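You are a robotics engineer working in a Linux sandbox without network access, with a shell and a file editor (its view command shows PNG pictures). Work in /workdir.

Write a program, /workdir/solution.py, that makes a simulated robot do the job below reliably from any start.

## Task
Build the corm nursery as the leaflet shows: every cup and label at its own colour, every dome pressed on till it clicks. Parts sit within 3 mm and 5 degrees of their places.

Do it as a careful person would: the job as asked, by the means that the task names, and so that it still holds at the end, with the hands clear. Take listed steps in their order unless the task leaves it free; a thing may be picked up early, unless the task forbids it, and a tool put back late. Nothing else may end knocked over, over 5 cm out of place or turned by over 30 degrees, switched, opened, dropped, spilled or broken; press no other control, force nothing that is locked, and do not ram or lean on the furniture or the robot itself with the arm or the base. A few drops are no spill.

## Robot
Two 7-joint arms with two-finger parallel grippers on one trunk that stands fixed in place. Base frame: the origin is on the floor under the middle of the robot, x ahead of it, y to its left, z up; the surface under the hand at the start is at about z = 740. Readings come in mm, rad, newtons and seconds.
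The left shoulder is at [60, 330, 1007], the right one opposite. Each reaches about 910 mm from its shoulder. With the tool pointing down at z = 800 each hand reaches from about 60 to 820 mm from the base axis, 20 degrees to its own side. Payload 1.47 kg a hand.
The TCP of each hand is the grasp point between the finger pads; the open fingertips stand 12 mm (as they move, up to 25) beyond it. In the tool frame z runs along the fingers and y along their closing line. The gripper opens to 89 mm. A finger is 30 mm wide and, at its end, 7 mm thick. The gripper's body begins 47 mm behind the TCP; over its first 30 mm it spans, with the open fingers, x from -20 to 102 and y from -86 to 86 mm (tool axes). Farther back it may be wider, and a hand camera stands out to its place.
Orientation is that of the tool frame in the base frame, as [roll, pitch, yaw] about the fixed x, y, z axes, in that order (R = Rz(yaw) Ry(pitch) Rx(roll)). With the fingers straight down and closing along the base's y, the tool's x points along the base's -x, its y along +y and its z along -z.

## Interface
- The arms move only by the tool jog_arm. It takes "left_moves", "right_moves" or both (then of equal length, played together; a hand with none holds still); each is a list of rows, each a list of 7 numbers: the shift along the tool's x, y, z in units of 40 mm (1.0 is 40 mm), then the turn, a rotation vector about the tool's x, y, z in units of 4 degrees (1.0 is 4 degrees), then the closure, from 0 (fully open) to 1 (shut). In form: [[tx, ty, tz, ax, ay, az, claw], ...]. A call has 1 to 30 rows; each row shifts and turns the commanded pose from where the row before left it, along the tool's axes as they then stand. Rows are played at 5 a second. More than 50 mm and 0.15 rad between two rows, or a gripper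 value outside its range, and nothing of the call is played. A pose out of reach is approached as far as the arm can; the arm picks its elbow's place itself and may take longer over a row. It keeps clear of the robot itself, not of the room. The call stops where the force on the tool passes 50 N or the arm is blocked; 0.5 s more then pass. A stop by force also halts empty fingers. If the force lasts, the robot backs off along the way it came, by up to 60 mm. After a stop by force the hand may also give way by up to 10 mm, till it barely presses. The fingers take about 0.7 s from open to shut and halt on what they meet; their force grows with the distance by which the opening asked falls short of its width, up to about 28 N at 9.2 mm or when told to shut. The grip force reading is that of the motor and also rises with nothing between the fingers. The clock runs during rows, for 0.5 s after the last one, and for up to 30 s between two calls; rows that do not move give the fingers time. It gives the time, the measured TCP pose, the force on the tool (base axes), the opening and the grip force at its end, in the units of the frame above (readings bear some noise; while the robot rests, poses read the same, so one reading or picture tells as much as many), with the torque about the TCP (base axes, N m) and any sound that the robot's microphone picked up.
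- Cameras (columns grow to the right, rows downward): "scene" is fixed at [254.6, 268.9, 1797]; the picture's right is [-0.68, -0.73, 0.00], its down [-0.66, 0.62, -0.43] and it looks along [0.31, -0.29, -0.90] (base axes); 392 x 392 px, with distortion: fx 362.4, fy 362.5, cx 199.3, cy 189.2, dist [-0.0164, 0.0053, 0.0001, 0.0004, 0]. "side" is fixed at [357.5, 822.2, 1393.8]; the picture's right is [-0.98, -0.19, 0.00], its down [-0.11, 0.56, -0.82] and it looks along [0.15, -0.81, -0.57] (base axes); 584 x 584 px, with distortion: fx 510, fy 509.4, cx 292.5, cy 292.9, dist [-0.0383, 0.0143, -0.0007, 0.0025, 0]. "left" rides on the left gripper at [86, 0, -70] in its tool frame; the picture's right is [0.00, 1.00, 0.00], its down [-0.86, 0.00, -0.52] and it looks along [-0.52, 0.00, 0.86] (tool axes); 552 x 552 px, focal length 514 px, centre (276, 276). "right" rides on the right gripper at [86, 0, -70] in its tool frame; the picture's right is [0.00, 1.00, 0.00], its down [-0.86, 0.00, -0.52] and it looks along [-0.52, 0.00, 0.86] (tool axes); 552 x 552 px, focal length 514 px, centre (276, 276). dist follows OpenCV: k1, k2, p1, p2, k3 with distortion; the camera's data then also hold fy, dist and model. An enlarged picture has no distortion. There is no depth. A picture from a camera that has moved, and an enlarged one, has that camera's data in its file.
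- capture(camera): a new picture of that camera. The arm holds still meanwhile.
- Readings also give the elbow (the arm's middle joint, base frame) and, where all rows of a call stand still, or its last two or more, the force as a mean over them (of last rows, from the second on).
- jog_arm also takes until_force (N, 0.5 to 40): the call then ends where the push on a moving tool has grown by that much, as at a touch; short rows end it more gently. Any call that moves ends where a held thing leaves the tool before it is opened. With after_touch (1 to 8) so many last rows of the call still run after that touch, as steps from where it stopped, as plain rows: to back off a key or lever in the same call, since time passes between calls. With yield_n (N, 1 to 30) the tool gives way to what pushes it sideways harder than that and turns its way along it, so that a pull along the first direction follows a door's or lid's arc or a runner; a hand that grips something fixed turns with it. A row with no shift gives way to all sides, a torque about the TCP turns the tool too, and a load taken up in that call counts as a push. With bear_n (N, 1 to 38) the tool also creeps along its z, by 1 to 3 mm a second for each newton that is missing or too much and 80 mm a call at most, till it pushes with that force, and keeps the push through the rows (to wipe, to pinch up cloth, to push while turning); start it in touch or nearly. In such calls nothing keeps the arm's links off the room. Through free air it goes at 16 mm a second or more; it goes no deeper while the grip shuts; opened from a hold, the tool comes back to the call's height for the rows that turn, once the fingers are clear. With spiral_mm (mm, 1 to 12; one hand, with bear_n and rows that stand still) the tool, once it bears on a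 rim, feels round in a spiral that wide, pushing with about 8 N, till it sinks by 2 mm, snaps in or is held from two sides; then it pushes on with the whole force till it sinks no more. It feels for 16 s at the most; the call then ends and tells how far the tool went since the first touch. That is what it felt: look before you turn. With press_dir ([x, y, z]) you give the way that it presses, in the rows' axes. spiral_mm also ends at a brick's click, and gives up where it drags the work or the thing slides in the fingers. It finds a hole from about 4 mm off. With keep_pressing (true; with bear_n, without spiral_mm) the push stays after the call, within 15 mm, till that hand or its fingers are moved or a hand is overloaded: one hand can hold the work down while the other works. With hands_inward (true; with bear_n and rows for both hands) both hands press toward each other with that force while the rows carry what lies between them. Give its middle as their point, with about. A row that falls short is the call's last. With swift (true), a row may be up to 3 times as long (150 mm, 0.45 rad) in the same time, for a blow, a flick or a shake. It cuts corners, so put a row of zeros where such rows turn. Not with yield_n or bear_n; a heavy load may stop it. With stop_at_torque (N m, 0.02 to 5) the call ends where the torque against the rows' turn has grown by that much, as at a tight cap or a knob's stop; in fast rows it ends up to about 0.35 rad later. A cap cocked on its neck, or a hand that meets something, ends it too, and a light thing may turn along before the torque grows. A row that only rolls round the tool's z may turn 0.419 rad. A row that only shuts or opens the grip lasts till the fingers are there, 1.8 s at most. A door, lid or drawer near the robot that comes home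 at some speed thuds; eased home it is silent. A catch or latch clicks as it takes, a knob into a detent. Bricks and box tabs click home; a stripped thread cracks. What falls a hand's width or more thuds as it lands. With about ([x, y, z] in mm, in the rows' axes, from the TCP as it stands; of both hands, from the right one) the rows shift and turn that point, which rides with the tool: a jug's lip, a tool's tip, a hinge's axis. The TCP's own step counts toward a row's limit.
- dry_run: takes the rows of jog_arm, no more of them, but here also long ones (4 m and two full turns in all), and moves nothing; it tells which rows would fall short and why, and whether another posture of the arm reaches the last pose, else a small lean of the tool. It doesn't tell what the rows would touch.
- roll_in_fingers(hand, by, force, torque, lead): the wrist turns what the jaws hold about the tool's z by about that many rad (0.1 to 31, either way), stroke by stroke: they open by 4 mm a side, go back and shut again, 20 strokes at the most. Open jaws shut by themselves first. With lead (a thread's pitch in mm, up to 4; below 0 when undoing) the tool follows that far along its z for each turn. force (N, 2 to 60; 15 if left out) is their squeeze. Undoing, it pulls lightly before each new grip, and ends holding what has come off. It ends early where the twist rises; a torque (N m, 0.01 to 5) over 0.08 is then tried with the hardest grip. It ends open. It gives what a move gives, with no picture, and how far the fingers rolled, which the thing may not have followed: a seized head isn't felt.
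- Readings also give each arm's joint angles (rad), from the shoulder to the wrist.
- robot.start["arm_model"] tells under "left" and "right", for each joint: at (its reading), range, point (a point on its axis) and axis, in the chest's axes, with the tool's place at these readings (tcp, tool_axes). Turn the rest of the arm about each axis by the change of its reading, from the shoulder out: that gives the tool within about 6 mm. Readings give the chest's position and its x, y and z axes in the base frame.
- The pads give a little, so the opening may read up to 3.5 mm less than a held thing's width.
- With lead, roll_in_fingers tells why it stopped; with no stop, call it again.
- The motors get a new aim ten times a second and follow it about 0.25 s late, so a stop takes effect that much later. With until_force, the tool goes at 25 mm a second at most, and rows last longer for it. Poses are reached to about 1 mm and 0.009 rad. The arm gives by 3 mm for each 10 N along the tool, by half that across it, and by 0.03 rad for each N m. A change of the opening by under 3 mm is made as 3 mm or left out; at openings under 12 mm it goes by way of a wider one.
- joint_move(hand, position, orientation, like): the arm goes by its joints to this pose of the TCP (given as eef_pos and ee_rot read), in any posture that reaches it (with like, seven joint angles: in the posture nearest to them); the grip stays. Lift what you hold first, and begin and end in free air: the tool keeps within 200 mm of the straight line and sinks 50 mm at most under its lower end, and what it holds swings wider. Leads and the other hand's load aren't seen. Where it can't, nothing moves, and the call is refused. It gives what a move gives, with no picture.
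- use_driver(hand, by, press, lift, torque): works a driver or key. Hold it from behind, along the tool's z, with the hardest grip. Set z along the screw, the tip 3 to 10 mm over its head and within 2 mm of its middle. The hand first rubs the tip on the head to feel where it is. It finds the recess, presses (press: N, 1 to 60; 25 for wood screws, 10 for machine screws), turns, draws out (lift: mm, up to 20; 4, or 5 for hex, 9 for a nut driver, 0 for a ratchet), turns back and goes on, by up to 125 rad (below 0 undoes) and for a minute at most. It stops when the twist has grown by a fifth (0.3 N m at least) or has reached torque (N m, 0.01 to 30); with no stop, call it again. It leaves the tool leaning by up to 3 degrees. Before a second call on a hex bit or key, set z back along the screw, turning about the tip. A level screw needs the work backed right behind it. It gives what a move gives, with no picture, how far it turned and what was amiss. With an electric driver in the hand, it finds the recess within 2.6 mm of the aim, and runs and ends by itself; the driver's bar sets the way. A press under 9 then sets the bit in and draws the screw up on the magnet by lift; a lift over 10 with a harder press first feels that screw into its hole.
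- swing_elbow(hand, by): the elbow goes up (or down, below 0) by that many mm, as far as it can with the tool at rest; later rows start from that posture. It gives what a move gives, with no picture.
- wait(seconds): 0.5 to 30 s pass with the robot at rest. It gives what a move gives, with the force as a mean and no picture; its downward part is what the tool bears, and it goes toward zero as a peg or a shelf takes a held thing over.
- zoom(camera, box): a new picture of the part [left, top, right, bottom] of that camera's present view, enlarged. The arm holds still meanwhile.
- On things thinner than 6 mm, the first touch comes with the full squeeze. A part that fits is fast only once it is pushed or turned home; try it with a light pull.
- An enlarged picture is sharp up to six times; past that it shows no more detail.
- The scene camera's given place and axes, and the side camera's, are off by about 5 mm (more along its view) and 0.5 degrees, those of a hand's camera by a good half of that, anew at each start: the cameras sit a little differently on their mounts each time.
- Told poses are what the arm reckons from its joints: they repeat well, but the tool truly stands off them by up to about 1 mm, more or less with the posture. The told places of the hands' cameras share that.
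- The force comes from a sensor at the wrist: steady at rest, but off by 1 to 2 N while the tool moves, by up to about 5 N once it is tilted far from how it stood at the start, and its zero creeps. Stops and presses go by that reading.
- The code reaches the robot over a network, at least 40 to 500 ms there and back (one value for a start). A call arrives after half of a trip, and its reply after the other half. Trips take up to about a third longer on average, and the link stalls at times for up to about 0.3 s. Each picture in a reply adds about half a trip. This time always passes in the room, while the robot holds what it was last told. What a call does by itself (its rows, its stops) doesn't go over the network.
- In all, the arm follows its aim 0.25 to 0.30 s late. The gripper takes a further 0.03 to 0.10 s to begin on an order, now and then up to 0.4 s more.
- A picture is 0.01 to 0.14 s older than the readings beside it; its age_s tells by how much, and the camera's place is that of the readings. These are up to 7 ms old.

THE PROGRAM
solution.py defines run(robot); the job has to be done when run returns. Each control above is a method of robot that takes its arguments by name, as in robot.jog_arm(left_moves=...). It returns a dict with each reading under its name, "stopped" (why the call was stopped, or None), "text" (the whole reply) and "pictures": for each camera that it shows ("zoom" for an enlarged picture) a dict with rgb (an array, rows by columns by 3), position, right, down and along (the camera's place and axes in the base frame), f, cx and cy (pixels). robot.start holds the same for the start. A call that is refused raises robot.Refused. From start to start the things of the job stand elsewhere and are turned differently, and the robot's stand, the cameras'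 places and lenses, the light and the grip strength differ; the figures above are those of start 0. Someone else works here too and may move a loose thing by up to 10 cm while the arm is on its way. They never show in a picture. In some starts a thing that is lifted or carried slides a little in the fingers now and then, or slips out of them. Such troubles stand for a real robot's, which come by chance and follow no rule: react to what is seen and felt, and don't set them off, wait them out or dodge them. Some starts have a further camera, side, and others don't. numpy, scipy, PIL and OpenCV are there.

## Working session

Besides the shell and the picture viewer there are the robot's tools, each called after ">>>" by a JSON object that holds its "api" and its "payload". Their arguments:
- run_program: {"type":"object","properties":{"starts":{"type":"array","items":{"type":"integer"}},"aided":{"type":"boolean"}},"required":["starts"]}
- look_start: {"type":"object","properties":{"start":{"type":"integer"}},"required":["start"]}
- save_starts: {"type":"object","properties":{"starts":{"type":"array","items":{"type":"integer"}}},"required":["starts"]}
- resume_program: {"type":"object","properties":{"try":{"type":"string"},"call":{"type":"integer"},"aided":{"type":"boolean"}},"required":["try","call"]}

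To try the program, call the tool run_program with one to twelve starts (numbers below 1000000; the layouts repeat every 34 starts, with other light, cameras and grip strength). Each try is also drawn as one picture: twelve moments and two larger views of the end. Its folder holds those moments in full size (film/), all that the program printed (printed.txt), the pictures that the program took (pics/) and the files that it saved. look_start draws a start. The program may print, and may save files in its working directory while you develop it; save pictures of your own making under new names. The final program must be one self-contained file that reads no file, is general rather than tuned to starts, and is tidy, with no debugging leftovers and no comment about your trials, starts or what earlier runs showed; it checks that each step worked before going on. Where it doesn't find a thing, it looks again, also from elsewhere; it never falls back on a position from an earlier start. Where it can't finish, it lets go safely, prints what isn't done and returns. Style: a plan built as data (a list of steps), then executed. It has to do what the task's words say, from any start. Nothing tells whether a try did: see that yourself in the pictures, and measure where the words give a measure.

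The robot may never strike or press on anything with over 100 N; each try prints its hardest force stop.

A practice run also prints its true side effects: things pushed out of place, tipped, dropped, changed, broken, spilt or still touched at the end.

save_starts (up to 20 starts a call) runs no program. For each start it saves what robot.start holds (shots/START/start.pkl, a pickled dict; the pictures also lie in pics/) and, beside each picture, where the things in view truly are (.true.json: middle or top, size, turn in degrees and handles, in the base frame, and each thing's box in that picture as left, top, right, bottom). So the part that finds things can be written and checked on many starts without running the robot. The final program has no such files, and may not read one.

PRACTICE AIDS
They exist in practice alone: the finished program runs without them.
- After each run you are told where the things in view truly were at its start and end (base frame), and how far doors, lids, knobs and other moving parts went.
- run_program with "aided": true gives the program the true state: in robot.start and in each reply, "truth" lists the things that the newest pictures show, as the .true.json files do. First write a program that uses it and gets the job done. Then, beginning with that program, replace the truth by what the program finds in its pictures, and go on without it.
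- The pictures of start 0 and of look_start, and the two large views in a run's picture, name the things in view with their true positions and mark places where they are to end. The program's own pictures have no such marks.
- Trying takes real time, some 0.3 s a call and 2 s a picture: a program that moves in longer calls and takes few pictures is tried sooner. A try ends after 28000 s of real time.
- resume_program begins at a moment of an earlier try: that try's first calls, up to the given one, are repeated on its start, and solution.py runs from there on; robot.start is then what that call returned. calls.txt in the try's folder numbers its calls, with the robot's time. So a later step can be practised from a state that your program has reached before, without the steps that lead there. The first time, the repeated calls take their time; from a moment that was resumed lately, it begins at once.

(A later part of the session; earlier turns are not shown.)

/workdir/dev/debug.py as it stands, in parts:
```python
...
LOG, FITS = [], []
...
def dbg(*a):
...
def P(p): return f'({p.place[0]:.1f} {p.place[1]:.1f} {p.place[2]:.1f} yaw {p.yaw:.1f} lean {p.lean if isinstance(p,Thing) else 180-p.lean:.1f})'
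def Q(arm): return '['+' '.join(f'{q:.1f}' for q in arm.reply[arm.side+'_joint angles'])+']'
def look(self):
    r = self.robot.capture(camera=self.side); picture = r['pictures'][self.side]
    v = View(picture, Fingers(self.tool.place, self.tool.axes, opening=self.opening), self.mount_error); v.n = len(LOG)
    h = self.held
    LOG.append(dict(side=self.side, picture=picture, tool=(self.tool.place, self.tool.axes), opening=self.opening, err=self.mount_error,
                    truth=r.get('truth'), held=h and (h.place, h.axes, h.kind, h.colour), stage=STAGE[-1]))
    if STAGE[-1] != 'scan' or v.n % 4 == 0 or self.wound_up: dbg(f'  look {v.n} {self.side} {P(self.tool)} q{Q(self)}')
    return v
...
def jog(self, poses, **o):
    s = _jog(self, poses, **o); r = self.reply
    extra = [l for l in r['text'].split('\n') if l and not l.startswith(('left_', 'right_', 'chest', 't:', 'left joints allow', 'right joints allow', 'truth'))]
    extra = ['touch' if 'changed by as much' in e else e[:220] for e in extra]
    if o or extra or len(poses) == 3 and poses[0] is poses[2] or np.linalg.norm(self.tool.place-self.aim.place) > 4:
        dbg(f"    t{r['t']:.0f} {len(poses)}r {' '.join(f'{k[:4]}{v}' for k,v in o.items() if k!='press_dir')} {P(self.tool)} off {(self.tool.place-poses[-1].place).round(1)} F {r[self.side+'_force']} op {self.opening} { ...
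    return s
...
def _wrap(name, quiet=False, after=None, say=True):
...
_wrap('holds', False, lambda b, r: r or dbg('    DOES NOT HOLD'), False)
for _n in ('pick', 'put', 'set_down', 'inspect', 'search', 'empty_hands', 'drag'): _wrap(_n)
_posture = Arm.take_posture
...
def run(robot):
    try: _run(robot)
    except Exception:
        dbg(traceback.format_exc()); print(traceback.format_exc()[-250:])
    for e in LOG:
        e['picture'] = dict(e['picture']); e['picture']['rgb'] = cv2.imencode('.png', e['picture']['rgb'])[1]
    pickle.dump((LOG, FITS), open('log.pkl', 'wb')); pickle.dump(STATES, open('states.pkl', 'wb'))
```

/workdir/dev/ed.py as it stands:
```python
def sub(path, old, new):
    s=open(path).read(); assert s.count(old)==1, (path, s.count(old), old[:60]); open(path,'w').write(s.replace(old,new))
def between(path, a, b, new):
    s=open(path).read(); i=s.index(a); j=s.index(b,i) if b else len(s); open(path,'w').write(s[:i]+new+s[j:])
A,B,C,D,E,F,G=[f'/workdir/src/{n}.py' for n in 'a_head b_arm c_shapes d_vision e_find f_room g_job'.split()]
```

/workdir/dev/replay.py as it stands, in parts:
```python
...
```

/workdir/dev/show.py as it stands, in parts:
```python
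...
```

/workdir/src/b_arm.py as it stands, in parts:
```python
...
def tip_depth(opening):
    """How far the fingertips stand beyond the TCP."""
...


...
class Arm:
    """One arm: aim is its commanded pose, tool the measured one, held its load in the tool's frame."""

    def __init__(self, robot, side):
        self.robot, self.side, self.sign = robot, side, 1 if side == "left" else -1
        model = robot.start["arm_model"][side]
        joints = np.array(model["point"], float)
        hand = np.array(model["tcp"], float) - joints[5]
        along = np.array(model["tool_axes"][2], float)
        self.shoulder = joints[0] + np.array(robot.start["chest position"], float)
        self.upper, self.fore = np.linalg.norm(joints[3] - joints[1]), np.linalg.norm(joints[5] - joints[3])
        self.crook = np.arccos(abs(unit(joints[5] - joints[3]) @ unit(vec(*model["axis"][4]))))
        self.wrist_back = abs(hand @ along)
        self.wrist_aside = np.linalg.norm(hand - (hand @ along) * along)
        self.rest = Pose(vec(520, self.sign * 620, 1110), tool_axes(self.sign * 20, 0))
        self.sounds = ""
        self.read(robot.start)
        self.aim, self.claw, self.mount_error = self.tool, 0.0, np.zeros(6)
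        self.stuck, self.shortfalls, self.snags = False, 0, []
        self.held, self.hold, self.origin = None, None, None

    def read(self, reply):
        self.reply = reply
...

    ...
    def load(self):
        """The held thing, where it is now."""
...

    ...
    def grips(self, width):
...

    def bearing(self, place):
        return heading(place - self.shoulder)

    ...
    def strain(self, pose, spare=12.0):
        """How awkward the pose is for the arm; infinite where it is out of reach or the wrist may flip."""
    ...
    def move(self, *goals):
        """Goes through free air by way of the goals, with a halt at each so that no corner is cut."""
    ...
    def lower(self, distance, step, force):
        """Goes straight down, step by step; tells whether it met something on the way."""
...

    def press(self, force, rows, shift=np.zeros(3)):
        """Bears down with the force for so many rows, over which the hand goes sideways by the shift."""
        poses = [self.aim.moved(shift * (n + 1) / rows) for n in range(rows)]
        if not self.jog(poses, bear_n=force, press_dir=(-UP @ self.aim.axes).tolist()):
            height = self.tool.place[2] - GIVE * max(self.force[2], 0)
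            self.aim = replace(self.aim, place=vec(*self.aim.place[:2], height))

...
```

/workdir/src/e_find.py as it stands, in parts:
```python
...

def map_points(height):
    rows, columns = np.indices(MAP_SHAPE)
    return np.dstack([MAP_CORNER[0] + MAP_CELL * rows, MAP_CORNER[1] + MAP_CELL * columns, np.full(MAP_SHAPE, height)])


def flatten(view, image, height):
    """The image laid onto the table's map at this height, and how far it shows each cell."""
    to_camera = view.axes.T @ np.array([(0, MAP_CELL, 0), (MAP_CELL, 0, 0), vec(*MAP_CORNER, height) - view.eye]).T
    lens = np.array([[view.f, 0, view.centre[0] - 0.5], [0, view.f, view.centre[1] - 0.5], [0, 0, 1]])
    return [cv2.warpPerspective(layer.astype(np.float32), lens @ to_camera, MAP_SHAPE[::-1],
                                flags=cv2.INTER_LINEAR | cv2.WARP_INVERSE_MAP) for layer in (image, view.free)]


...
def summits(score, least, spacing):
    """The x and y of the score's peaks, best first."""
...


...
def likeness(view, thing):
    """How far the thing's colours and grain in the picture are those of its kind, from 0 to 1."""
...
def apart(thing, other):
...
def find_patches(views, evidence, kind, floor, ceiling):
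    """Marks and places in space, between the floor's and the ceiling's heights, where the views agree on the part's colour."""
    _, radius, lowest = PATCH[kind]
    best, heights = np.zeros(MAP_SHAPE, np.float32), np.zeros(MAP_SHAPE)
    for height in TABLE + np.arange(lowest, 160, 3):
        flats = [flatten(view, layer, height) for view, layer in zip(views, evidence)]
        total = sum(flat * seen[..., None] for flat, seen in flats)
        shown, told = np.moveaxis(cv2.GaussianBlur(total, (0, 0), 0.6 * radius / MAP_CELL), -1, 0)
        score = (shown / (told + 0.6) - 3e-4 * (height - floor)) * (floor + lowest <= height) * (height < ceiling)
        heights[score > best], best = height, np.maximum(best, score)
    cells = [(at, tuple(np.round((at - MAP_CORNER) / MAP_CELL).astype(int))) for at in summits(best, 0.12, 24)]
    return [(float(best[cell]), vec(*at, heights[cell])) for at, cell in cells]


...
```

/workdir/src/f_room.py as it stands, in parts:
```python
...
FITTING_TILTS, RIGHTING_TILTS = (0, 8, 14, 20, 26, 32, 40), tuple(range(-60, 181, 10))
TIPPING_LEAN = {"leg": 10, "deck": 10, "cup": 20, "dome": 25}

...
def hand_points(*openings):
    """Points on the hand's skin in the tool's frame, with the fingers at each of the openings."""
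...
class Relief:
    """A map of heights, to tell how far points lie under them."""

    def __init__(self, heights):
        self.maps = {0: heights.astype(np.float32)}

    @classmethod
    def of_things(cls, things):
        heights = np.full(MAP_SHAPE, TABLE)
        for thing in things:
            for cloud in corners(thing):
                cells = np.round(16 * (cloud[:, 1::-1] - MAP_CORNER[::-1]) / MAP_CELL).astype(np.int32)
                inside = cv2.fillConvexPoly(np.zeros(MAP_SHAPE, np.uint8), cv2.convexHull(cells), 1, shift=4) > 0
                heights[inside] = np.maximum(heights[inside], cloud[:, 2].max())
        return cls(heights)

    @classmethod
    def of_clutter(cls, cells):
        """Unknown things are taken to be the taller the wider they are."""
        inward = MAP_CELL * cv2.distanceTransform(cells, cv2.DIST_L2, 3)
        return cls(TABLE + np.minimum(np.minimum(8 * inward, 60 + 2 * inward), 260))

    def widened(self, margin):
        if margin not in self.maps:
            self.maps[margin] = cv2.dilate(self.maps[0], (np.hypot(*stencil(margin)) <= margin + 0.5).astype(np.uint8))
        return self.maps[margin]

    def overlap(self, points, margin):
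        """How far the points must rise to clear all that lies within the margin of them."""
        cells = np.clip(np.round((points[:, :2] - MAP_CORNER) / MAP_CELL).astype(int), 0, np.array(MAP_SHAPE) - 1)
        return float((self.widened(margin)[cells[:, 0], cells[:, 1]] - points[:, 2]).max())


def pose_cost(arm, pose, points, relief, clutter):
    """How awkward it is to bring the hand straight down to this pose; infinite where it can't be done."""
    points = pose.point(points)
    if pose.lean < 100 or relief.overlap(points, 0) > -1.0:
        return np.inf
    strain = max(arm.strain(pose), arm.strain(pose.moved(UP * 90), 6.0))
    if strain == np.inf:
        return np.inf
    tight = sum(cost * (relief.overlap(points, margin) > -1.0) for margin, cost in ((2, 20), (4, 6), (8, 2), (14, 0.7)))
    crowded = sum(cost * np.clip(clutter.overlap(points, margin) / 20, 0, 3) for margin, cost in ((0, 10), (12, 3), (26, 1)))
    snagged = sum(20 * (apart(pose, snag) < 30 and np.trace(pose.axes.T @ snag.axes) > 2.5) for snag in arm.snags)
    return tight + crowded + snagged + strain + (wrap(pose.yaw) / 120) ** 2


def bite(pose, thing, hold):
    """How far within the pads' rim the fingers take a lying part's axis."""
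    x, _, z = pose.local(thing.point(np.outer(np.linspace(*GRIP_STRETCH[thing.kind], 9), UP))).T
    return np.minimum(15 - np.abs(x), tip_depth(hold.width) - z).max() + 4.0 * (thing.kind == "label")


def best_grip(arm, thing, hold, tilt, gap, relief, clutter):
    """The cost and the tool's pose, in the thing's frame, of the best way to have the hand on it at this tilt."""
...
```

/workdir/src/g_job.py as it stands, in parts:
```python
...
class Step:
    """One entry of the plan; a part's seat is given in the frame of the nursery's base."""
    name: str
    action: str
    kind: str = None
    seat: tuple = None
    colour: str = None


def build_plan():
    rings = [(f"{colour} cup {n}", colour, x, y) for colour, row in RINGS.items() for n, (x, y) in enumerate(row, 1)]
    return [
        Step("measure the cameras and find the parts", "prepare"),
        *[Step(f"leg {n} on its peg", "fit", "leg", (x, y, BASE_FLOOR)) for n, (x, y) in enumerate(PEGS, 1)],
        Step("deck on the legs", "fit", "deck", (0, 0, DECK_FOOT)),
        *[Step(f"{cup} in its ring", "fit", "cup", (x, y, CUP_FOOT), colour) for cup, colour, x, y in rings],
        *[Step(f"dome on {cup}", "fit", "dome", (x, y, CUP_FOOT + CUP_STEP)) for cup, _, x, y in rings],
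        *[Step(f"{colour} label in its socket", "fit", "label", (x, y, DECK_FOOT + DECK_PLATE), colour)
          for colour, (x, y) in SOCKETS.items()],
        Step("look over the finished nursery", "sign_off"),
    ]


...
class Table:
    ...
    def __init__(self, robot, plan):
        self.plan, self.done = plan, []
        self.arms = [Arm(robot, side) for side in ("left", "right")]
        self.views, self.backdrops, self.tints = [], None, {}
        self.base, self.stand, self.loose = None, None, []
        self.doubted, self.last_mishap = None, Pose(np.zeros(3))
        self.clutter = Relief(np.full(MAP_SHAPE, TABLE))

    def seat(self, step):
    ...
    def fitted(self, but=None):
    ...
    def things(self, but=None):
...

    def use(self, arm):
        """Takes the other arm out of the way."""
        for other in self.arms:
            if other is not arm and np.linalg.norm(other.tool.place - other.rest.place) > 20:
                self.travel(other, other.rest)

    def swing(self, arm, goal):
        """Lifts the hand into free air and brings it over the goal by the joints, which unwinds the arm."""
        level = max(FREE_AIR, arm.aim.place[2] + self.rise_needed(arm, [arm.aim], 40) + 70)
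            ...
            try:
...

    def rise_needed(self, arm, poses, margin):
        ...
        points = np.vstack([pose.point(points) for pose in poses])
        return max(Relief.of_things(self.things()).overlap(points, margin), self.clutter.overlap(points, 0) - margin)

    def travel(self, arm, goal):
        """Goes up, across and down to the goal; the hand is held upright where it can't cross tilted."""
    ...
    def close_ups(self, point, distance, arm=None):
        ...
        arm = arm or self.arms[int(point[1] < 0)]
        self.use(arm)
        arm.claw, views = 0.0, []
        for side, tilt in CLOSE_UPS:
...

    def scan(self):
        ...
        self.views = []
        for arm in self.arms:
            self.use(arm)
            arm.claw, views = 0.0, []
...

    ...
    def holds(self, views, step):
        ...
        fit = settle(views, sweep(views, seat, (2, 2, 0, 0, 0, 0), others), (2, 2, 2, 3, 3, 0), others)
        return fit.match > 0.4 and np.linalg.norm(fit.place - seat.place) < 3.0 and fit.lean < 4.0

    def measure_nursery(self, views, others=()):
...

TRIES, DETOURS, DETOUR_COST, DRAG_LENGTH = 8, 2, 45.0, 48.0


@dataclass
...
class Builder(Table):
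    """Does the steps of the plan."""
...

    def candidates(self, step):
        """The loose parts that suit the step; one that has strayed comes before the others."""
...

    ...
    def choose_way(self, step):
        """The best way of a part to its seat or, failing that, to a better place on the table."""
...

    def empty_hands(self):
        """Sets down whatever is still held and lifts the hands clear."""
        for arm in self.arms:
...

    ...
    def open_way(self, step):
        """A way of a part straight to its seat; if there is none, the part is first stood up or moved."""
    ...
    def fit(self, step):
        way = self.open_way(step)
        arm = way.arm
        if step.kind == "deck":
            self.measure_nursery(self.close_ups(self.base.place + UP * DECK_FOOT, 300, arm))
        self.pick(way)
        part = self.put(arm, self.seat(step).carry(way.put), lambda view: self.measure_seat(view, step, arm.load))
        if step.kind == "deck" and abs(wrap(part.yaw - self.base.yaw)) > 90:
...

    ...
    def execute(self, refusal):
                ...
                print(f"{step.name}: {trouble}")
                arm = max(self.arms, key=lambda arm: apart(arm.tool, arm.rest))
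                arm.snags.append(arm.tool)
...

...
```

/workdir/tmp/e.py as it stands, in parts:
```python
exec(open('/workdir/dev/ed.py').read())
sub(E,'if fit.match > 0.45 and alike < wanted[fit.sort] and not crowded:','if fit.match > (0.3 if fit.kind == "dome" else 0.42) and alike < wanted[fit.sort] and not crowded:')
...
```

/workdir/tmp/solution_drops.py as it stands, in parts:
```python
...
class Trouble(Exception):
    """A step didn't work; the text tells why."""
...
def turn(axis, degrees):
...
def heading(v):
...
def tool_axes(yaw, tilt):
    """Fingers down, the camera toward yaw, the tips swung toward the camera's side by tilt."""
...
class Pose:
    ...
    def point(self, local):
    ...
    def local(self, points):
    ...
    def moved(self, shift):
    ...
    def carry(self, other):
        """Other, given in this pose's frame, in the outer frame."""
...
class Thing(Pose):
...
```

```bash
cd /workdir && python3 - <<'E'
exec(open('dev/ed.py').read())
sub(B,'''    """One arm: aim is its commanded pose, tool the measured one, held its load in the tool's frame."""
''','''    """One arm.

    aim is its commanded pose, tool the measured one and held its load in the tool's frame.
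    mate is the other arm; post is the room that the hand takes while it steadies the deck.
    """
''')
sub(B,'''        self.held, self.hold, self.origin = None, None, None
''','''        self.held, self.hold, self.origin = None, None, None
        self.mate, self.post = None, None
''')
sub(B,'''    def bearing(self, place):
''','''    def crowding(self, points, margin):
        """How far the points must rise to clear the other hand, if that steadies the deck."""
        return self.mate.post.overlap(points, margin) if self.mate.post else -np.inf

    def bearing(self, place):
''')
sub(B,"def press(self, force, rows, shift=np.zeros(3)):","def press(self, force, rows, shift=np.zeros(3), **options):")
sub(B,"press_dir=(-UP @ self.aim.axes).tolist()):","press_dir=(-UP @ self.aim.axes).tolist(), **options):")
sub(F,'''    def widened(self, margin):
''','''    @classmethod
    def of_points(cls, points):
        heights = np.zeros(MAP_SHAPE)
        np.maximum.at(heights, map_cells(points), points[:, 2])
        return cls(heights)

    def widened(self, margin):
''')
sub(F,'''        cells = np.clip(np.round((points[:, :2] - MAP_CORNER) / MAP_CELL).astype(int), 0, np.array(MAP_SHAPE) - 1)
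        return float((self.widened(margin)[cells[:, 0], cells[:, 1]] - points[:, 2]).max())
''','''        return float((self.widened(margin)[map_cells(points)] - points[:, 2]).max())
''')
between(E,"def map_points(height):","def flatten(",'''def map_cells(points):
    """The rows and the columns of the map's cells under the points."""
    return tuple(np.clip(np.round((points[..., :2] - MAP_CORNER) / MAP_CELL).astype(int), 0, np.array(MAP_SHAPE) - 1).T)


''')
sub(E,'''    cells = [(at, tuple(np.round((at - MAP_CORNER) / MAP_CELL).astype(int))) for at in summits(best, 0.12, 24)]
    return [(float(best[cell]), vec(*at, heights[cell])) for at, cell in cells]
''','''    return [(float(best[map_cells(at)]), vec(*at, heights[map_cells(at)])) for at in summits(best, 0.12, 24)]
''')
sub(F,"    if pose.lean < 100 or relief.overlap(points, 0) > -1.0:","    if pose.lean < 100 or relief.overlap(points, 0) > -1.0 or arm.crowding(points, 26) > -15.0:")
sub(F,"    snagged = sum(","    crowded += np.clip(arm.crowding(points, 60) + 40, 0, 80) / 12\n    snagged = sum(")
sub(F,'''def bite(pose''','''def steadying_poses(deck):
    """Poses that bring the shut fingertips onto a free part of the deck's edge, with the hand leaning away from it."""
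    for (x, y, outward), aside, lean, side in product(DECK_EDGES, (-40, -20, 0, 20, 40), (40, 50), (-90, 90)):
        frame = turn(UP, deck.yaw + outward + aside) @ turn((0, 1, 0), lean)
        yield Pose(deck.point((x, y, DECK_PLATE)) + frame @ vec(-7, 0, tip_depth(0)), frame @ tool_axes(side, 0))


def bite(pose''')
sub(F,'''TIPPING_LEAN = {''','''DECK_EDGES = ((123, 0, 0), (-123, 0, 180), (-95, 58, 90), (-95, -58, -90))  # x, y and the way off the deck
TIPPING_LEAN = {''')
sub(G,'''        self.views, self.backdrops, self.tints = [], None, {}
''','''        self.arms[0].mate, self.arms[1].mate = self.arms[::-1]
        self.views, self.backdrops, self.tints = [], None, {}
''')
between(G,"    def use(self, arm):","    def swing(",'''    def park(self, arm):
        if not arm.post and np.linalg.norm(arm.tool.place - arm.rest.place) > 20:
            self.travel(arm, arm.rest)

    def use(self, arm, helped=False):
        """Frees the arm and takes the other out of the way; if helped, the other may go on steadying the deck."""
        for helper in self.arms:
            if helper.post and (helper is arm or not helped):
                self.park(helper.mate)
                helper.post, helper.claw = None, 1.0
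                helper.move(helper.aim.moved(UP * 80))
        for other in self.arms:
            if other is not arm:
                self.park(other)

''')
sub(G,'''        return max(Relief.of_things(self.things()).overlap(points, margin), self.clutter.overlap(points, 0) - margin)
''','''        return max(Relief.of_things(self.things()).overlap(points, margin), self.clutter.overlap(points, 0) - margin,
                   arm.crowding(points, 26))
''')
sub(G,'''        return fit.match > 0.4 and np.linalg.norm(fit.place - seat.place) < 3.0 and fit.lean < 4.0
''','''        alike = step.kind != "dome" or max(likeness(view, fit) for view in views) > 0.3
        return alike and fit.match > 0.4 and np.linalg.norm(fit.place - seat.place) < 3.0 and fit.lean < 4.0
''')
between(G,"        for arm in self.arms:\n            for tilt in tilts:","    def candidates",'''        for arm, tilt in product(self.arms, tilts):
            if arm.mate.post and arm.sign * (arm.mate.tool.place[1] - part.place[1]) > 0:
                continue
            cost, pick = best_grip(arm, part, hold, tilt, hold.gap, relief, self.clutter)
            if pick:
                cost += 3 * arm.shortfalls + 6 * bool(arm.post) - arm.sign * part.place[1] / 1000
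                yield tilt, Way(cost, arm, part, hold, pick)

''')
sub(G,'''        self.use(arm)
        arm.claw, self.doubted''','''        self.use(arm, helped=True)
        arm.claw, self.doubted''')
sub(G,'''        for arm in self.arms:
            if arm.held and arm.grips(arm.hold.width):''','''        for arm in (arm for arm in self.arms if not arm.post):
            if arm.held and arm.grips(arm.hold.width):''')
sub(G,'''    def empty_hands(self):
''','''    def best_post(self, helper, kind):
        """Where the helper is least in the way of the open seats of this kind, if it gets to the deck at all."""
        deck = next(part for part in self.fitted() if part.kind == "deck")
        seats = np.array([self.seat(step).place for step in self.plan if step.kind == kind and step not in self.done])
        relief, points, options = Relief.of_things(self.things()), hand_points(0), []
        for pose in steadying_poses(deck):
            cloud = pose.point(points)
            high = cloud[cloud[:, 2] > deck.place[2] + 80]
            room = np.linalg.norm((high[:, None] - seats)[..., :2], axis=-1).min()
            cost = pose_cost(helper, pose.moved(UP * 3), points, relief, self.clutter)
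            options.append((cost + max(140 - room, 0) / 8 - helper.sign * high[:, 1].mean() / 25, pose))
        cost, pose = min(options, key=lambda option: option[0])
        return pose if cost < np.inf else None

    def steady(self, helper, pose):
        """Holds the deck down with the helper's fingertips; a hand that held it so far stays till then."""
        self.use(helper, helped=True)
        helper.claw = 1.0
        self.travel(helper, pose.moved(UP * 30))
        if helper.lower(25, 2.5, 3.0):
            raise Trouble("the hand met something on its way to the deck")
        helper.press(STEADYING_PUSH, 10, keep_pressing=True)
        if abs(helper.tool.place[2] - pose.place[2]) > 4.0:
            raise Trouble("the hand didn't come to rest on the deck")
        helper.post = Relief.of_points(helper.tool.point(hand_points(0)))

    def empty_hands(self):
''')
sub(G,'''TRIES, DETOURS, DETOUR_COST, DRAG_LENGTH = 8, 2, 45.0, 48.0
''','''TRIES, DETOURS, DETOUR_COST, DRAG_LENGTH = 8, 2, 45.0, 48.0
STEADYING_PUSH = 4.0  # N
''')
sub(G,'''        way = self.open_way(step)
        arm = way.arm
''','''        way = self.open_way(step)
        if step.steadied and not way.arm.mate.post and (post := self.best_post(way.arm.mate, step.kind)):
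            self.steady(way.arm.mate, post)
            way = self.open_way(step)
        arm = way.arm
''')
sub(G,'''    colour: str = None


def build_plan''','''    colour: str = None
    steadied: bool = False  # whether the free hand holds the deck down meanwhile


def build_plan''')
sub(G,'''(x, y, CUP_FOOT + CUP_STEP)) for cup, _, x, y in rings],''','''(x, y, CUP_FOOT + CUP_STEP), steadied=True) for cup, _, x, y in rings],''')
sub(G,'''(x, y, DECK_FOOT + DECK_PLATE), colour)
''','''(x, y, DECK_FOOT + DECK_PLATE), colour, steadied=True)
''')
sub(G,'''key=lambda arm: apart(arm.tool, arm.rest))''','''key=lambda arm: (not arm.post, apart(arm.tool, arm.rest)))''')
s=open('dev/debug.py').read()
s=s.replace("for _n in ('pick',","_wrap('steady', False, lambda b, r: dbg('   steadies', [(a.side, P(a.tool), Q(a)) for a in b.arms if a.post]))\nfor _n in ('pick',")
s=s.replace("LOG.append(dict(side=self.side, picture=picture,","LOG.append(dict(side=self.side, picture={**picture, 'rgb': cv2.imencode('.png', picture['rgb'])[1]},")
s=s.replace("""    for e in LOG:
        e['picture'] = dict(e['picture']); e['picture']['rgb'] = cv2.imencode('.png', e['picture']['rgb'])[1]
""","""    import resource; dbg('peak MB', resource.getrusage(0).ru_maxrss / 1e3, 'cpu', time.process_time())
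""")
s=s.replace("'right joints allow', 'truth'))]","'right joints allow', 'truth', 'stops so far'))]")
open('dev/debug.py','w').write(s)
E
grep -n "map_points" src/*; ls shots | wc -l; cat dev/t16.py | head -30; python3 -c "
import json;d=json.load(open('shots/0/pics/000_scene.true.json'));print([t['name'] for t in d['things']])"
```

```text
34
exec(open('/workdir/dev/replay.py').read())
def show(b,step):
    t0=time.time(); w=b.choose_way(step)
    if not w: print('  none',round(time.time()-t0)); return
    print(f'  {w.arm.side} cost {w.cost:.1f} {P(w.part)} pick {P(w.part.carry(w.pick))}',"direct" if w.put else f"DETOUR rel {180-w.pick.lean:.0f} {w.hold.low} {w.hold.gap} {w.hold.aside}",round(time.time()-t0))
    if not w.put:
        a=w.arm; a.tool=a.aim=w.part.carry(w.pick); a.held=a.tool.relate(w.part); a.hold=w.hold; a.origin=w.part; b.loose.remove(w.part); t0=time.time()
        pl=b.free_places(a,w.part); print('   put',len(pl),pl and (P(pl[0]),P(pl[0].carry(a.held))),round(time.time()-t0)); b.loose.append(w.part)
if __name__=='__main__':
  for run,cl in (('017_start44',(37,41)),('018_start45',(31,35)),('018_start49',(48,52))):
    b=restore(run,'search'); H=b.hints(b.views,b.backdrops,*b.args); views=[b.V(i) for i in range(*cl)]
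    N=[h for h in b.hints(views,[1-v.free for v in views],*b.args) if apart(h,H[0])<40]
    f=find_pose(views,(N or H)[0],b.neighbours(H[0])); print(run,P(f),f.match)
    b.loose.append(f); b.clutter=Relief.of_clutter(find_clutter(b.views,b.things()))
    step=next(s for s in b.plan if s not in b.done); show(b,step)
    if run=='017_start44':
        for yaw in range(0,360,45):
            for at in ((330,-230),(700,-180)):
                b.loose[-1]=replace(f,place=vec(*at,748),axes=turn(UP,yaw)@turn((0,1,0),90)); show(b,step)
  b=restore('018_start44','choose_way',3); show(b,next(s for s in b.plan if s not in b.done))
['nursery base', 'deck leg', 'deck leg', 'deck leg', 'deck leg', 'cup deck', 'white corm cup', 'white corm cup', 'white corm cup', 'white name label', 'purple corm cup', 'purple corm cup', 'purple corm cup', 'purple name label', 'clear dome', 'clear dome']
```

```bash
cd /workdir && cat > dev/t28.py <<'E'
exec(open('/workdir/dev/replay.py').read())
from scipy.spatial import cKDTree
for n in map(int,sys.argv[1:]):
    T={}
    for f in glob.glob(f'/workdir/shots/{n}/pics/*.true.json'):
        for t in json.load(open(f))['things']: T[(t['name'],*t['centre'])]=t
    T=list(T.values()); out=[]
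    for flip in (0,180):
        b=Builder(R,build_plan()); L,Rt=b.arms
        t=next(t for t in T if t['name']=='nursery base'); b.base=Thing(vec(*t['centre'][:2],740),turn(UP,t['yaw']+flip),'base')
        labs=[Thing(vec(*t['centre'][:2],748),turn(UP,t['yaw']),'label',t['name'].split()[0]) for t in T if 'name label' in t['name']]
        b.stand=Thing(vec(*(labs[0].place+labs[1].place)[:2]/2,740),labs[0].axes,'stand')
        dome=[Thing(vec(*t['centre'][:2],740),kind='dome') for t in T if t['name']=='clear dome'][0]
        b.loose=labs+[dome]; b.done=b.plan[:12]; s=''
        for kind,helper in (('dome',L),('label',Rt)):
            t0=time.time(); pose=b.best_post(helper,kind)
            if not pose: s+=' NO POST'; continue
            helper.tool=pose; cloud=pose.point(hand_points(0)); helper.post=Relief.of_points(cloud); helper.mate.post=None
            tip=b.base.local(pose.point((0,0,24)))
            costs=[];ds=[]
            for step in [x for x in b.plan if x.kind==kind]:
                w=b.choose_way(step)
                if not w or not w.put or w.arm is helper: costs.append(99); ds.append(0)
                else:
                    costs.append(w.cost); ds.append(cKDTree(cloud).query(b.seat(step).carry(w.put).point(hand_points(w.hold.width,89)))[0].min())
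                b.done.append(step)
                if kind=='label' and w: b.loose.remove(w.part)
            if kind=='dome': b.loose.remove(dome)
            s+=f' {kind[0]}({tip[0]:.0f},{tip[1]:.0f} l{180-pose.lean:.0f} h{heading(-pose.axes[:,2]):.0f} s{helper.strain(pose):.1f}) c{max(costs):.0f} d{min(ds):.0f}'
        out.append(s)
    print(n,f'{b.base.place[0]:.0f},{b.base.place[1]:.0f},{b.base.yaw:.0f}',' |'.join(out),flush=True)
E
(python3 dev/t28.py $(seq 0 16) > tmp/o1.txt 2>&1 &  python3 dev/t28.py $(seq 17 33) > tmp/o2.txt 2>&1; wait); cat tmp/o1.txt tmp/o2.txt | cut -c1-190
```

```text
0 390,-61,177  d(-119,-0 l50 h177 s2.1) c1 d65 l(120,3 l50 h-43 s0.2) c1 d129 | d(-119,3 l40 h37 s0.2) c7 d24 l(118,2 l40 h157 s0.9) c0 d177
1 514,64,-16  d(-96,-54 l50 h94 s1.2) c99 d0 l(118,0 l40 h164 s0.7) c1 d185 | d(-96,54 l50 h54 s0.3) c99 d0 l(119,3 l40 h-56 s0.2) c1 d113
2 426,-103,-6  d(-92,-55 l50 h44 s0.3) c7 d26 l(119,3 l40 h134 s0.5) c0 d165 | d(-119,1 l50 h-166 s0.9) c1 d61 l(120,3 l50 h-46 s0.2) c0 d129
3 425,-10,-94  d(119,-0 l50 h86 s1.6) c99 d0 l(-119,1 l50 h-74 s0.9) c99 d0 | d(-119,0 l50 h86 s1.6) c2 d51 l(119,-1 l50 h-74 s0.9) c1 d139
4 520,-10,91  d(-119,-1 l50 h71 s0.6) c2 d59 l(119,-1 l50 h-69 s0.5) c1 d139 | d(119,0 l50 h91 s1.5) c99 d0 l(-119,-0 l50 h-89 s1.2) c99 d0
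5 594,-54,93  d(-119,-0 l50 h93 s1.5) c2 d55 l(119,0 l50 h-87 s0.7) c1 d148 | d(119,0 l50 h93 s1.5) c7 d26 l(-119,-0 l50 h-87 s0.7) c99 d0
6 603,106,90  d(-119,-1 l50 h70 s0.3) c4 d60 l(119,-1 l50 h-70 s0.5) c1 d139 | d(119,0 l50 h90 s0.6) c99 d0 l(-119,1 l50 h-70 s0.5) c99 d0
7 602,3,91  d(-119,-0 l50 h91 s1.1) c3 d51 l(119,-1 l50 h-69 s0.4) c1 d139 | d(119,0 l50 h91 s1.1) c99 d0 l(-119,-0 l50 h-89 s1.0) c99 d0
8 550,0,90  d(-119,-1 l50 h70 s0.5) c3 d49 l(120,-3 l50 h-50 s0.2) c1 d129 | d(119,0 l50 h90 s1.2) c99 d0 l(-119,1 l50 h-70 s0.5) c99 d0
9 441,-21,-18  d(-96,-54 l50 h92 s2.0) c99 d0 l(118,0 l40 h162 s0.8) c1 d185 | d(-96,54 l50 h52 s0.5) c99 d0 l(119,3 l40 h-58 s0.2) c1 d113
10 470,-42,-0  d(-92,-55 l50 h50 s0.3) c7 d23 l(119,3 l40 h140 s0.5) c1 d165 | d(-119,1 l50 h-160 s1.0) c1 d61 l(119,3 l40 h-40 s0.1) c1 d113
11 433,-64,-2  d(-119,3 l40 h38 s0.1) c99 d0 l(119,3 l40 h138 s0.4) c1 d165 | d(-96,54 l50 h68 s1.7) c99 d0 l(120,3 l50 h-42 s0.2) c1 d129
12 556,-16,90  d(-119,-1 l50 h70 s0.5) c3 d49 l(120,-3 l50 h-50 s0.2) c1 d129 | d(119,0 l50 h90 s1.3) c99 d0 l(-119,1 l50 h-70 s0.4) c99 d0
13 537,-111,88  d(-119,-1 l50 h68 s0.6) c2 d59 l(119,-1 l50 h-72 s0.3) c1 d139 | d(119,0 l50 h88 s1.7) c8 d29 l(-119,1 l50 h-72 s0.3) c99 d0
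14 469,44,28  d(-119,1 l50 h48 s0.2) c2 d59 l(119,3 l40 h168 s1.5) c1 d165 | d(119,-1 l50 h48 s0.2) c99 d0 l(-96,-54 l50 h-42 s0.3) c14 d4
15 544,-88,85  d(-119,0 l50 h85 s1.3) c2 d51 l(119,-1 l50 h-75 s0.4) c1 d139 | d(119,-0 l50 h85 s1.3) c7 d26 l(-119,0 l50 h-95 s1.1) c99 d0
16 448,86,-122  d(119,-0 l50 h58 s0.2) c99 d0 l(-96,-54 l50 h-12 s0.1) c99 d0 | d(-119,-0 l50 h58 s0.2) c2 d52 l(119,-3 l40 h-82 s1.8) c1 d165
17 542,93,87  d(-119,-1 l50 h67 s0.3) c3 d60 l(119,-1 l50 h-73 s0.8) c1 d139 | d(119,-0 l50 h87 s0.7) c99 d0 l(-119,0 l50 h-93 s2.1) c99 d0
18 403,4,10  d(-92,-55 l50 h60 s0.4) c99 d0 l(119,3 l40 h150 s0.5) c1 d165 | d(-119,-0 l50 h-170 s1.4) c1 d65 l(120,3 l50 h-30 s0.2) c1 d129
19 451,111,-1  d(-119,3 l40 h39 s0.1) c99 d0 l(119,3 l40 h139 s0.2) c0 d165 | d(-96,54 l50 h69 s0.7) c99 d0 l(-96,-54 l50 h-71 s2.2) c99 d0
20 534,-6,86  d(-119,-0 l50 h86 s1.1) c2 d51 l(120,-3 l50 h-54 s0.3) c1 d129 | d(119,0 l50 h86 s1.1) c7 d26 l(-119,-0 l50 h-94 s1.6) c99 d0
21 552,6,89  d(-119,0 l50 h89 s1.1) c2 d51 l(120,-3 l50 h-51 s0.2) c1 d129 | d(119,-0 l50 h89 s1.1) c99 d0 l(-119,1 l50 h-71 s0.5) c99 d0
22 550,0,90  d(-119,-1 l50 h70 s0.5) c2 d49 l(120,-3 l50 h-50 s0.2) c1 d129 | d(119,0 l50 h90 s1.2) c99 d0 l(-119,1 l50 h-70 s0.5) c99 d0
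23 536,-5,99  d(-119,-1 l50 h79 s0.8) c1 d60 l(119,0 l50 h-81 s0.8) c1 d148 | d(119,0 l50 h99 s2.2) c7 d26 l(-119,-0 l50 h-81 s0.8) c99 d0
24 477,135,-1  d(-119,3 l40 h39 s0.1) c99 d0 l(119,3 l40 h139 s0.2) c1 d165 | d(-96,54 l50 h69 s0.5) c99 d0 l(-96,-54 l50 h-71 s2.0) c99 d0
25 551,-4,88  d(-119,-0 l50 h88 s1.1) c2 d55 l(119,-3 l40 h-52 s0.2) c1 d113 | d(119,0 l50 h88 s1.1) c99 d0 l(-119,1 l50 h-72 s0.5) c99 d0
26 481,25,20  d(-120,3 l50 h60 s0.3) c99 d0 l(120,3 l50 h160 s1.5) c1 d181 | d(120,-3 l50 h60 s0.3) c99 d0 l(-96,-54 l50 h-50 s0.4) c99 d0
27 515,-121,153  d(-96,54 l50 h43 s0.3) c99 d0 l(120,3 l50 h-67 s0.3) c1 d129 | d(-96,-54 l50 h83 s1.0) c99 d0 l(118,0 l40 h153 s1.1) c2 d161
28 386,87,-19  d(-119,3 l40 h21 s0.1) c99 d0 l(118,-2 l40 h-179 s1.0) c0 d177 | d(-96,54 l50 h51 s0.4) c99 d0 l(120,3 l50 h-59 s0.6) c1 d129
29 484,85,163  d(-96,54 l50 h53 s0.3) c99 d0 l(119,3 l40 h-57 s0.2) c1 d113 | d(-96,-54 l50 h93 s1.3) c99 d0 l(118,-2 l40 h-177 s1.4) c1 d177
30 522,-3,91  d(-119,-0 l50 h91 s1.4) c2 d51 l(119,-1 l50 h-69 s0.5) c1 d139 | d(119,0 l50 h91 s1.4) c99 d0 l(-119,-0 l50 h-89 s1.3) c99 d0
31 461,113,-85  d(119,0 l50 h95 s1.1) c99 d0 l(-119,-0 l50 h-85 s2.0) c99 d0 | d(-119,-0 l50 h95 s1.1) c2 d51 l(119,-1 l50 h-65 s0.8) c1 d139
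32 563,-111,91  d(-119,-0 l50 h91 s1.8) c2 d51 l(119,-3 l40 h-49 s0.1) c1 d113 | d(119,0 l50 h91 s1.8) c99 d0 l(-119,-0 l50 h-89 s0.7) c99 d0
33 551,-46,90  d(-119,-1 l50 h70 s0.6) c2 d60 l(119,-1 l50 h-70 s0.4) c1 d139 | d(119,0 l50 h90 s1.4) c99 d0 l(-119,1 l50 h-70 s0.4) c99 d0
```

```bash
cd /workdir && cat dev/probe_head.py - > solution.py <<'E'
def test(p):
    p.z('ease', [-5, -5, 0, 0])
    steady(p, (552, 79, 781))
    p.claw = 0.62; p.z('open', [0]*3)
    r = p.z('up', [-30, 0, 0], True)
    R = Rotation.from_euler('xyz', r['right_ee_rot']).as_matrix(); at = np.array(r['right_eef_pos'])
    first = True
    for x, z in ((552, 862), (552, 900), (552, 960), (500, 862), (600, 862), (460, 862)):
        for claw in (0.62, 0.0):
            row = lambda v: [*(np.array(v) @ R / 40).tolist(), 0, 0, 0, claw]
            d = p.robot.dry_run(right_moves=[row(np.array((x, -10, z)) - at)] + [row((0, 5, 0))] * 29)
            print(x, z, claw, d['text'][:420 if first else 170].replace('\n', ' | ')); first = False
E
```

```text
(no output)
```

>>> {"api": "resume_program", "payload": {"try": "025_start67", "call": 383}}

```text
start 67: the program ran to its end; ended at 788 s after 20 calls; force stops 0; side effects: cn deck is still touched; picture: runs/030_start67/film.png
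truly, at the start (base frame, mm): nursery base middle [551.0, -46.0, 750.0], turned -90.0 degrees; deck leg middle [364.0, -237.0, 760.0], turned 155.0 degrees; deck leg middle [469.0, -243.0, 760.0], turned 66.0 degrees; deck leg middle [355.0, -132.0, 760.0], turned 88.0 degrees; deck leg middle [579.0, -297.0, 760.0], turned -121.0 degrees; cup deck middle [720.0, -46.0, 754.0], turned -92.0 degrees; white corm cup middle [387.0, 142.0, 776.0], turned -97.0 degrees; white corm cup middle [561.0, 223.0, 776.0], turned 143.0 degrees; white corm cup middle [756.0, 150.0, 776.0], turned 8.0 degrees; white name label middle [521.0, 363.0, 787.0], turned -92.0 degrees; purple corm cup middle [339.0, 249.0, 776.0], turned -67.0 degrees; purple corm cup middle [645.0, 157.0, 776.0], turned -1.0 degrees; purple corm cup middle [751.0, 278.0, 776.0], turned 151.0 degrees; purple name label middle [581.0, 361.0, 787.0], turned -92.0 degrees; clear dome middle [522.0, -246.0, 767.0], turned 91.0 degrees; clear dome middle [599.0, -240.0, 767.0], turned 80.0 degrees
truly, at the end (base frame, mm): nursery base middle [551.0, -49.0, 750.0], turned -89.0 degrees; deck leg middle [607.0, -169.0, 766.0], turned 167.0 degrees; deck leg middle [496.0, 72.0, 766.0], turned 96.0 degrees; deck leg middle [499.0, -170.0, 766.0], turned 90.0 degrees; deck leg middle [604.0, 73.0, 766.0], turned -170.0 degrees; cup deck middle [552.0, -48.0, 791.0], turned -89.0 degrees; white corm cup middle [517.0, -68.0, 789.0], turned -79.0 degrees; white corm cup middle [516.0, 1.0, 789.0], turned 80.0 degrees; white corm cup middle [518.0, -139.0, 789.0], turned -122.0 degrees; white name label middle [521.0, 363.0, 787.0], turned -92.0 degrees; purple corm cup middle [590.0, -137.0, 789.0], turned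 -126.0 degrees; purple corm cup middle [589.0, -67.0, 789.0], turned -30.0 degrees; purple corm cup middle [588.0, 3.0, 789.0], turned -162.0 degrees; purple name label middle [581.0, 361.0, 787.0], turned -92.0 degrees; clear dome middle [589.0, -67.0, 821.0], turned 92.0 degrees; clear dome middle [588.0, 3.0, 821.0], turned 80.0 degrees
over 776.5 [551.7, 190.3, 1003.0] [-0.4, 0.1, 0.6] [-0.653, 0.134, 0.654, 1.963, 0.764, 1.201, -0.337] [] 
near 779.8 [551.3, 91.6, 812.9] [-0.2, -0.2, 0.6] [-0.391, 0.55, 0.679, 2.082, 0.822, 0.614, -0.501] [] 
touch 781.9 [551.9, 91.7, 801.8] [0.0, 0.0, 1.0] [-0.384, 0.579, 0.674, 2.079, 0.822, 0.595, -0.517] [] stopped in row 7 (left hand): the force on the tool changed 
bear 784.2 [551.9, 91.7, 801.8] [-1.1, 0.2, 3.4] [-0.384, 0.581, 0.674, 2.077, 0.822, 0.595, -0.518] [] 
up 786.9 [590.1, -137.7, 892.3] [0.3, -0.4, 1.4] 33.6 [] 
552 862 0.62 every row is in reach
552 862 0.0 every row is in reach
552 900 0.62 right hand would fall short: row 29, 30 (row 29: the arm would meet the other arm; short by 7.0 mm and 0.0 rad; no clear posture reaches the last pose from here; it does 
552 900 0.0 right hand would fall short: row 29, 30 (row 29: the arm would meet the other arm; short by 7.0 mm and 0.0 rad; no clear posture reaches the last pose from here; it does 
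552 960 0.62 every row is in reach
552 960 0.0 every row is in reach
500 862 0.62 every row is in reach
500 862 0.0 every row is in reach
600 862 0.62 every row is in reach
600 862 0.0 every row is in reach
460 862 0.62 every row is in reach
460 862 0.0 every row is in reach
end 786.9
```

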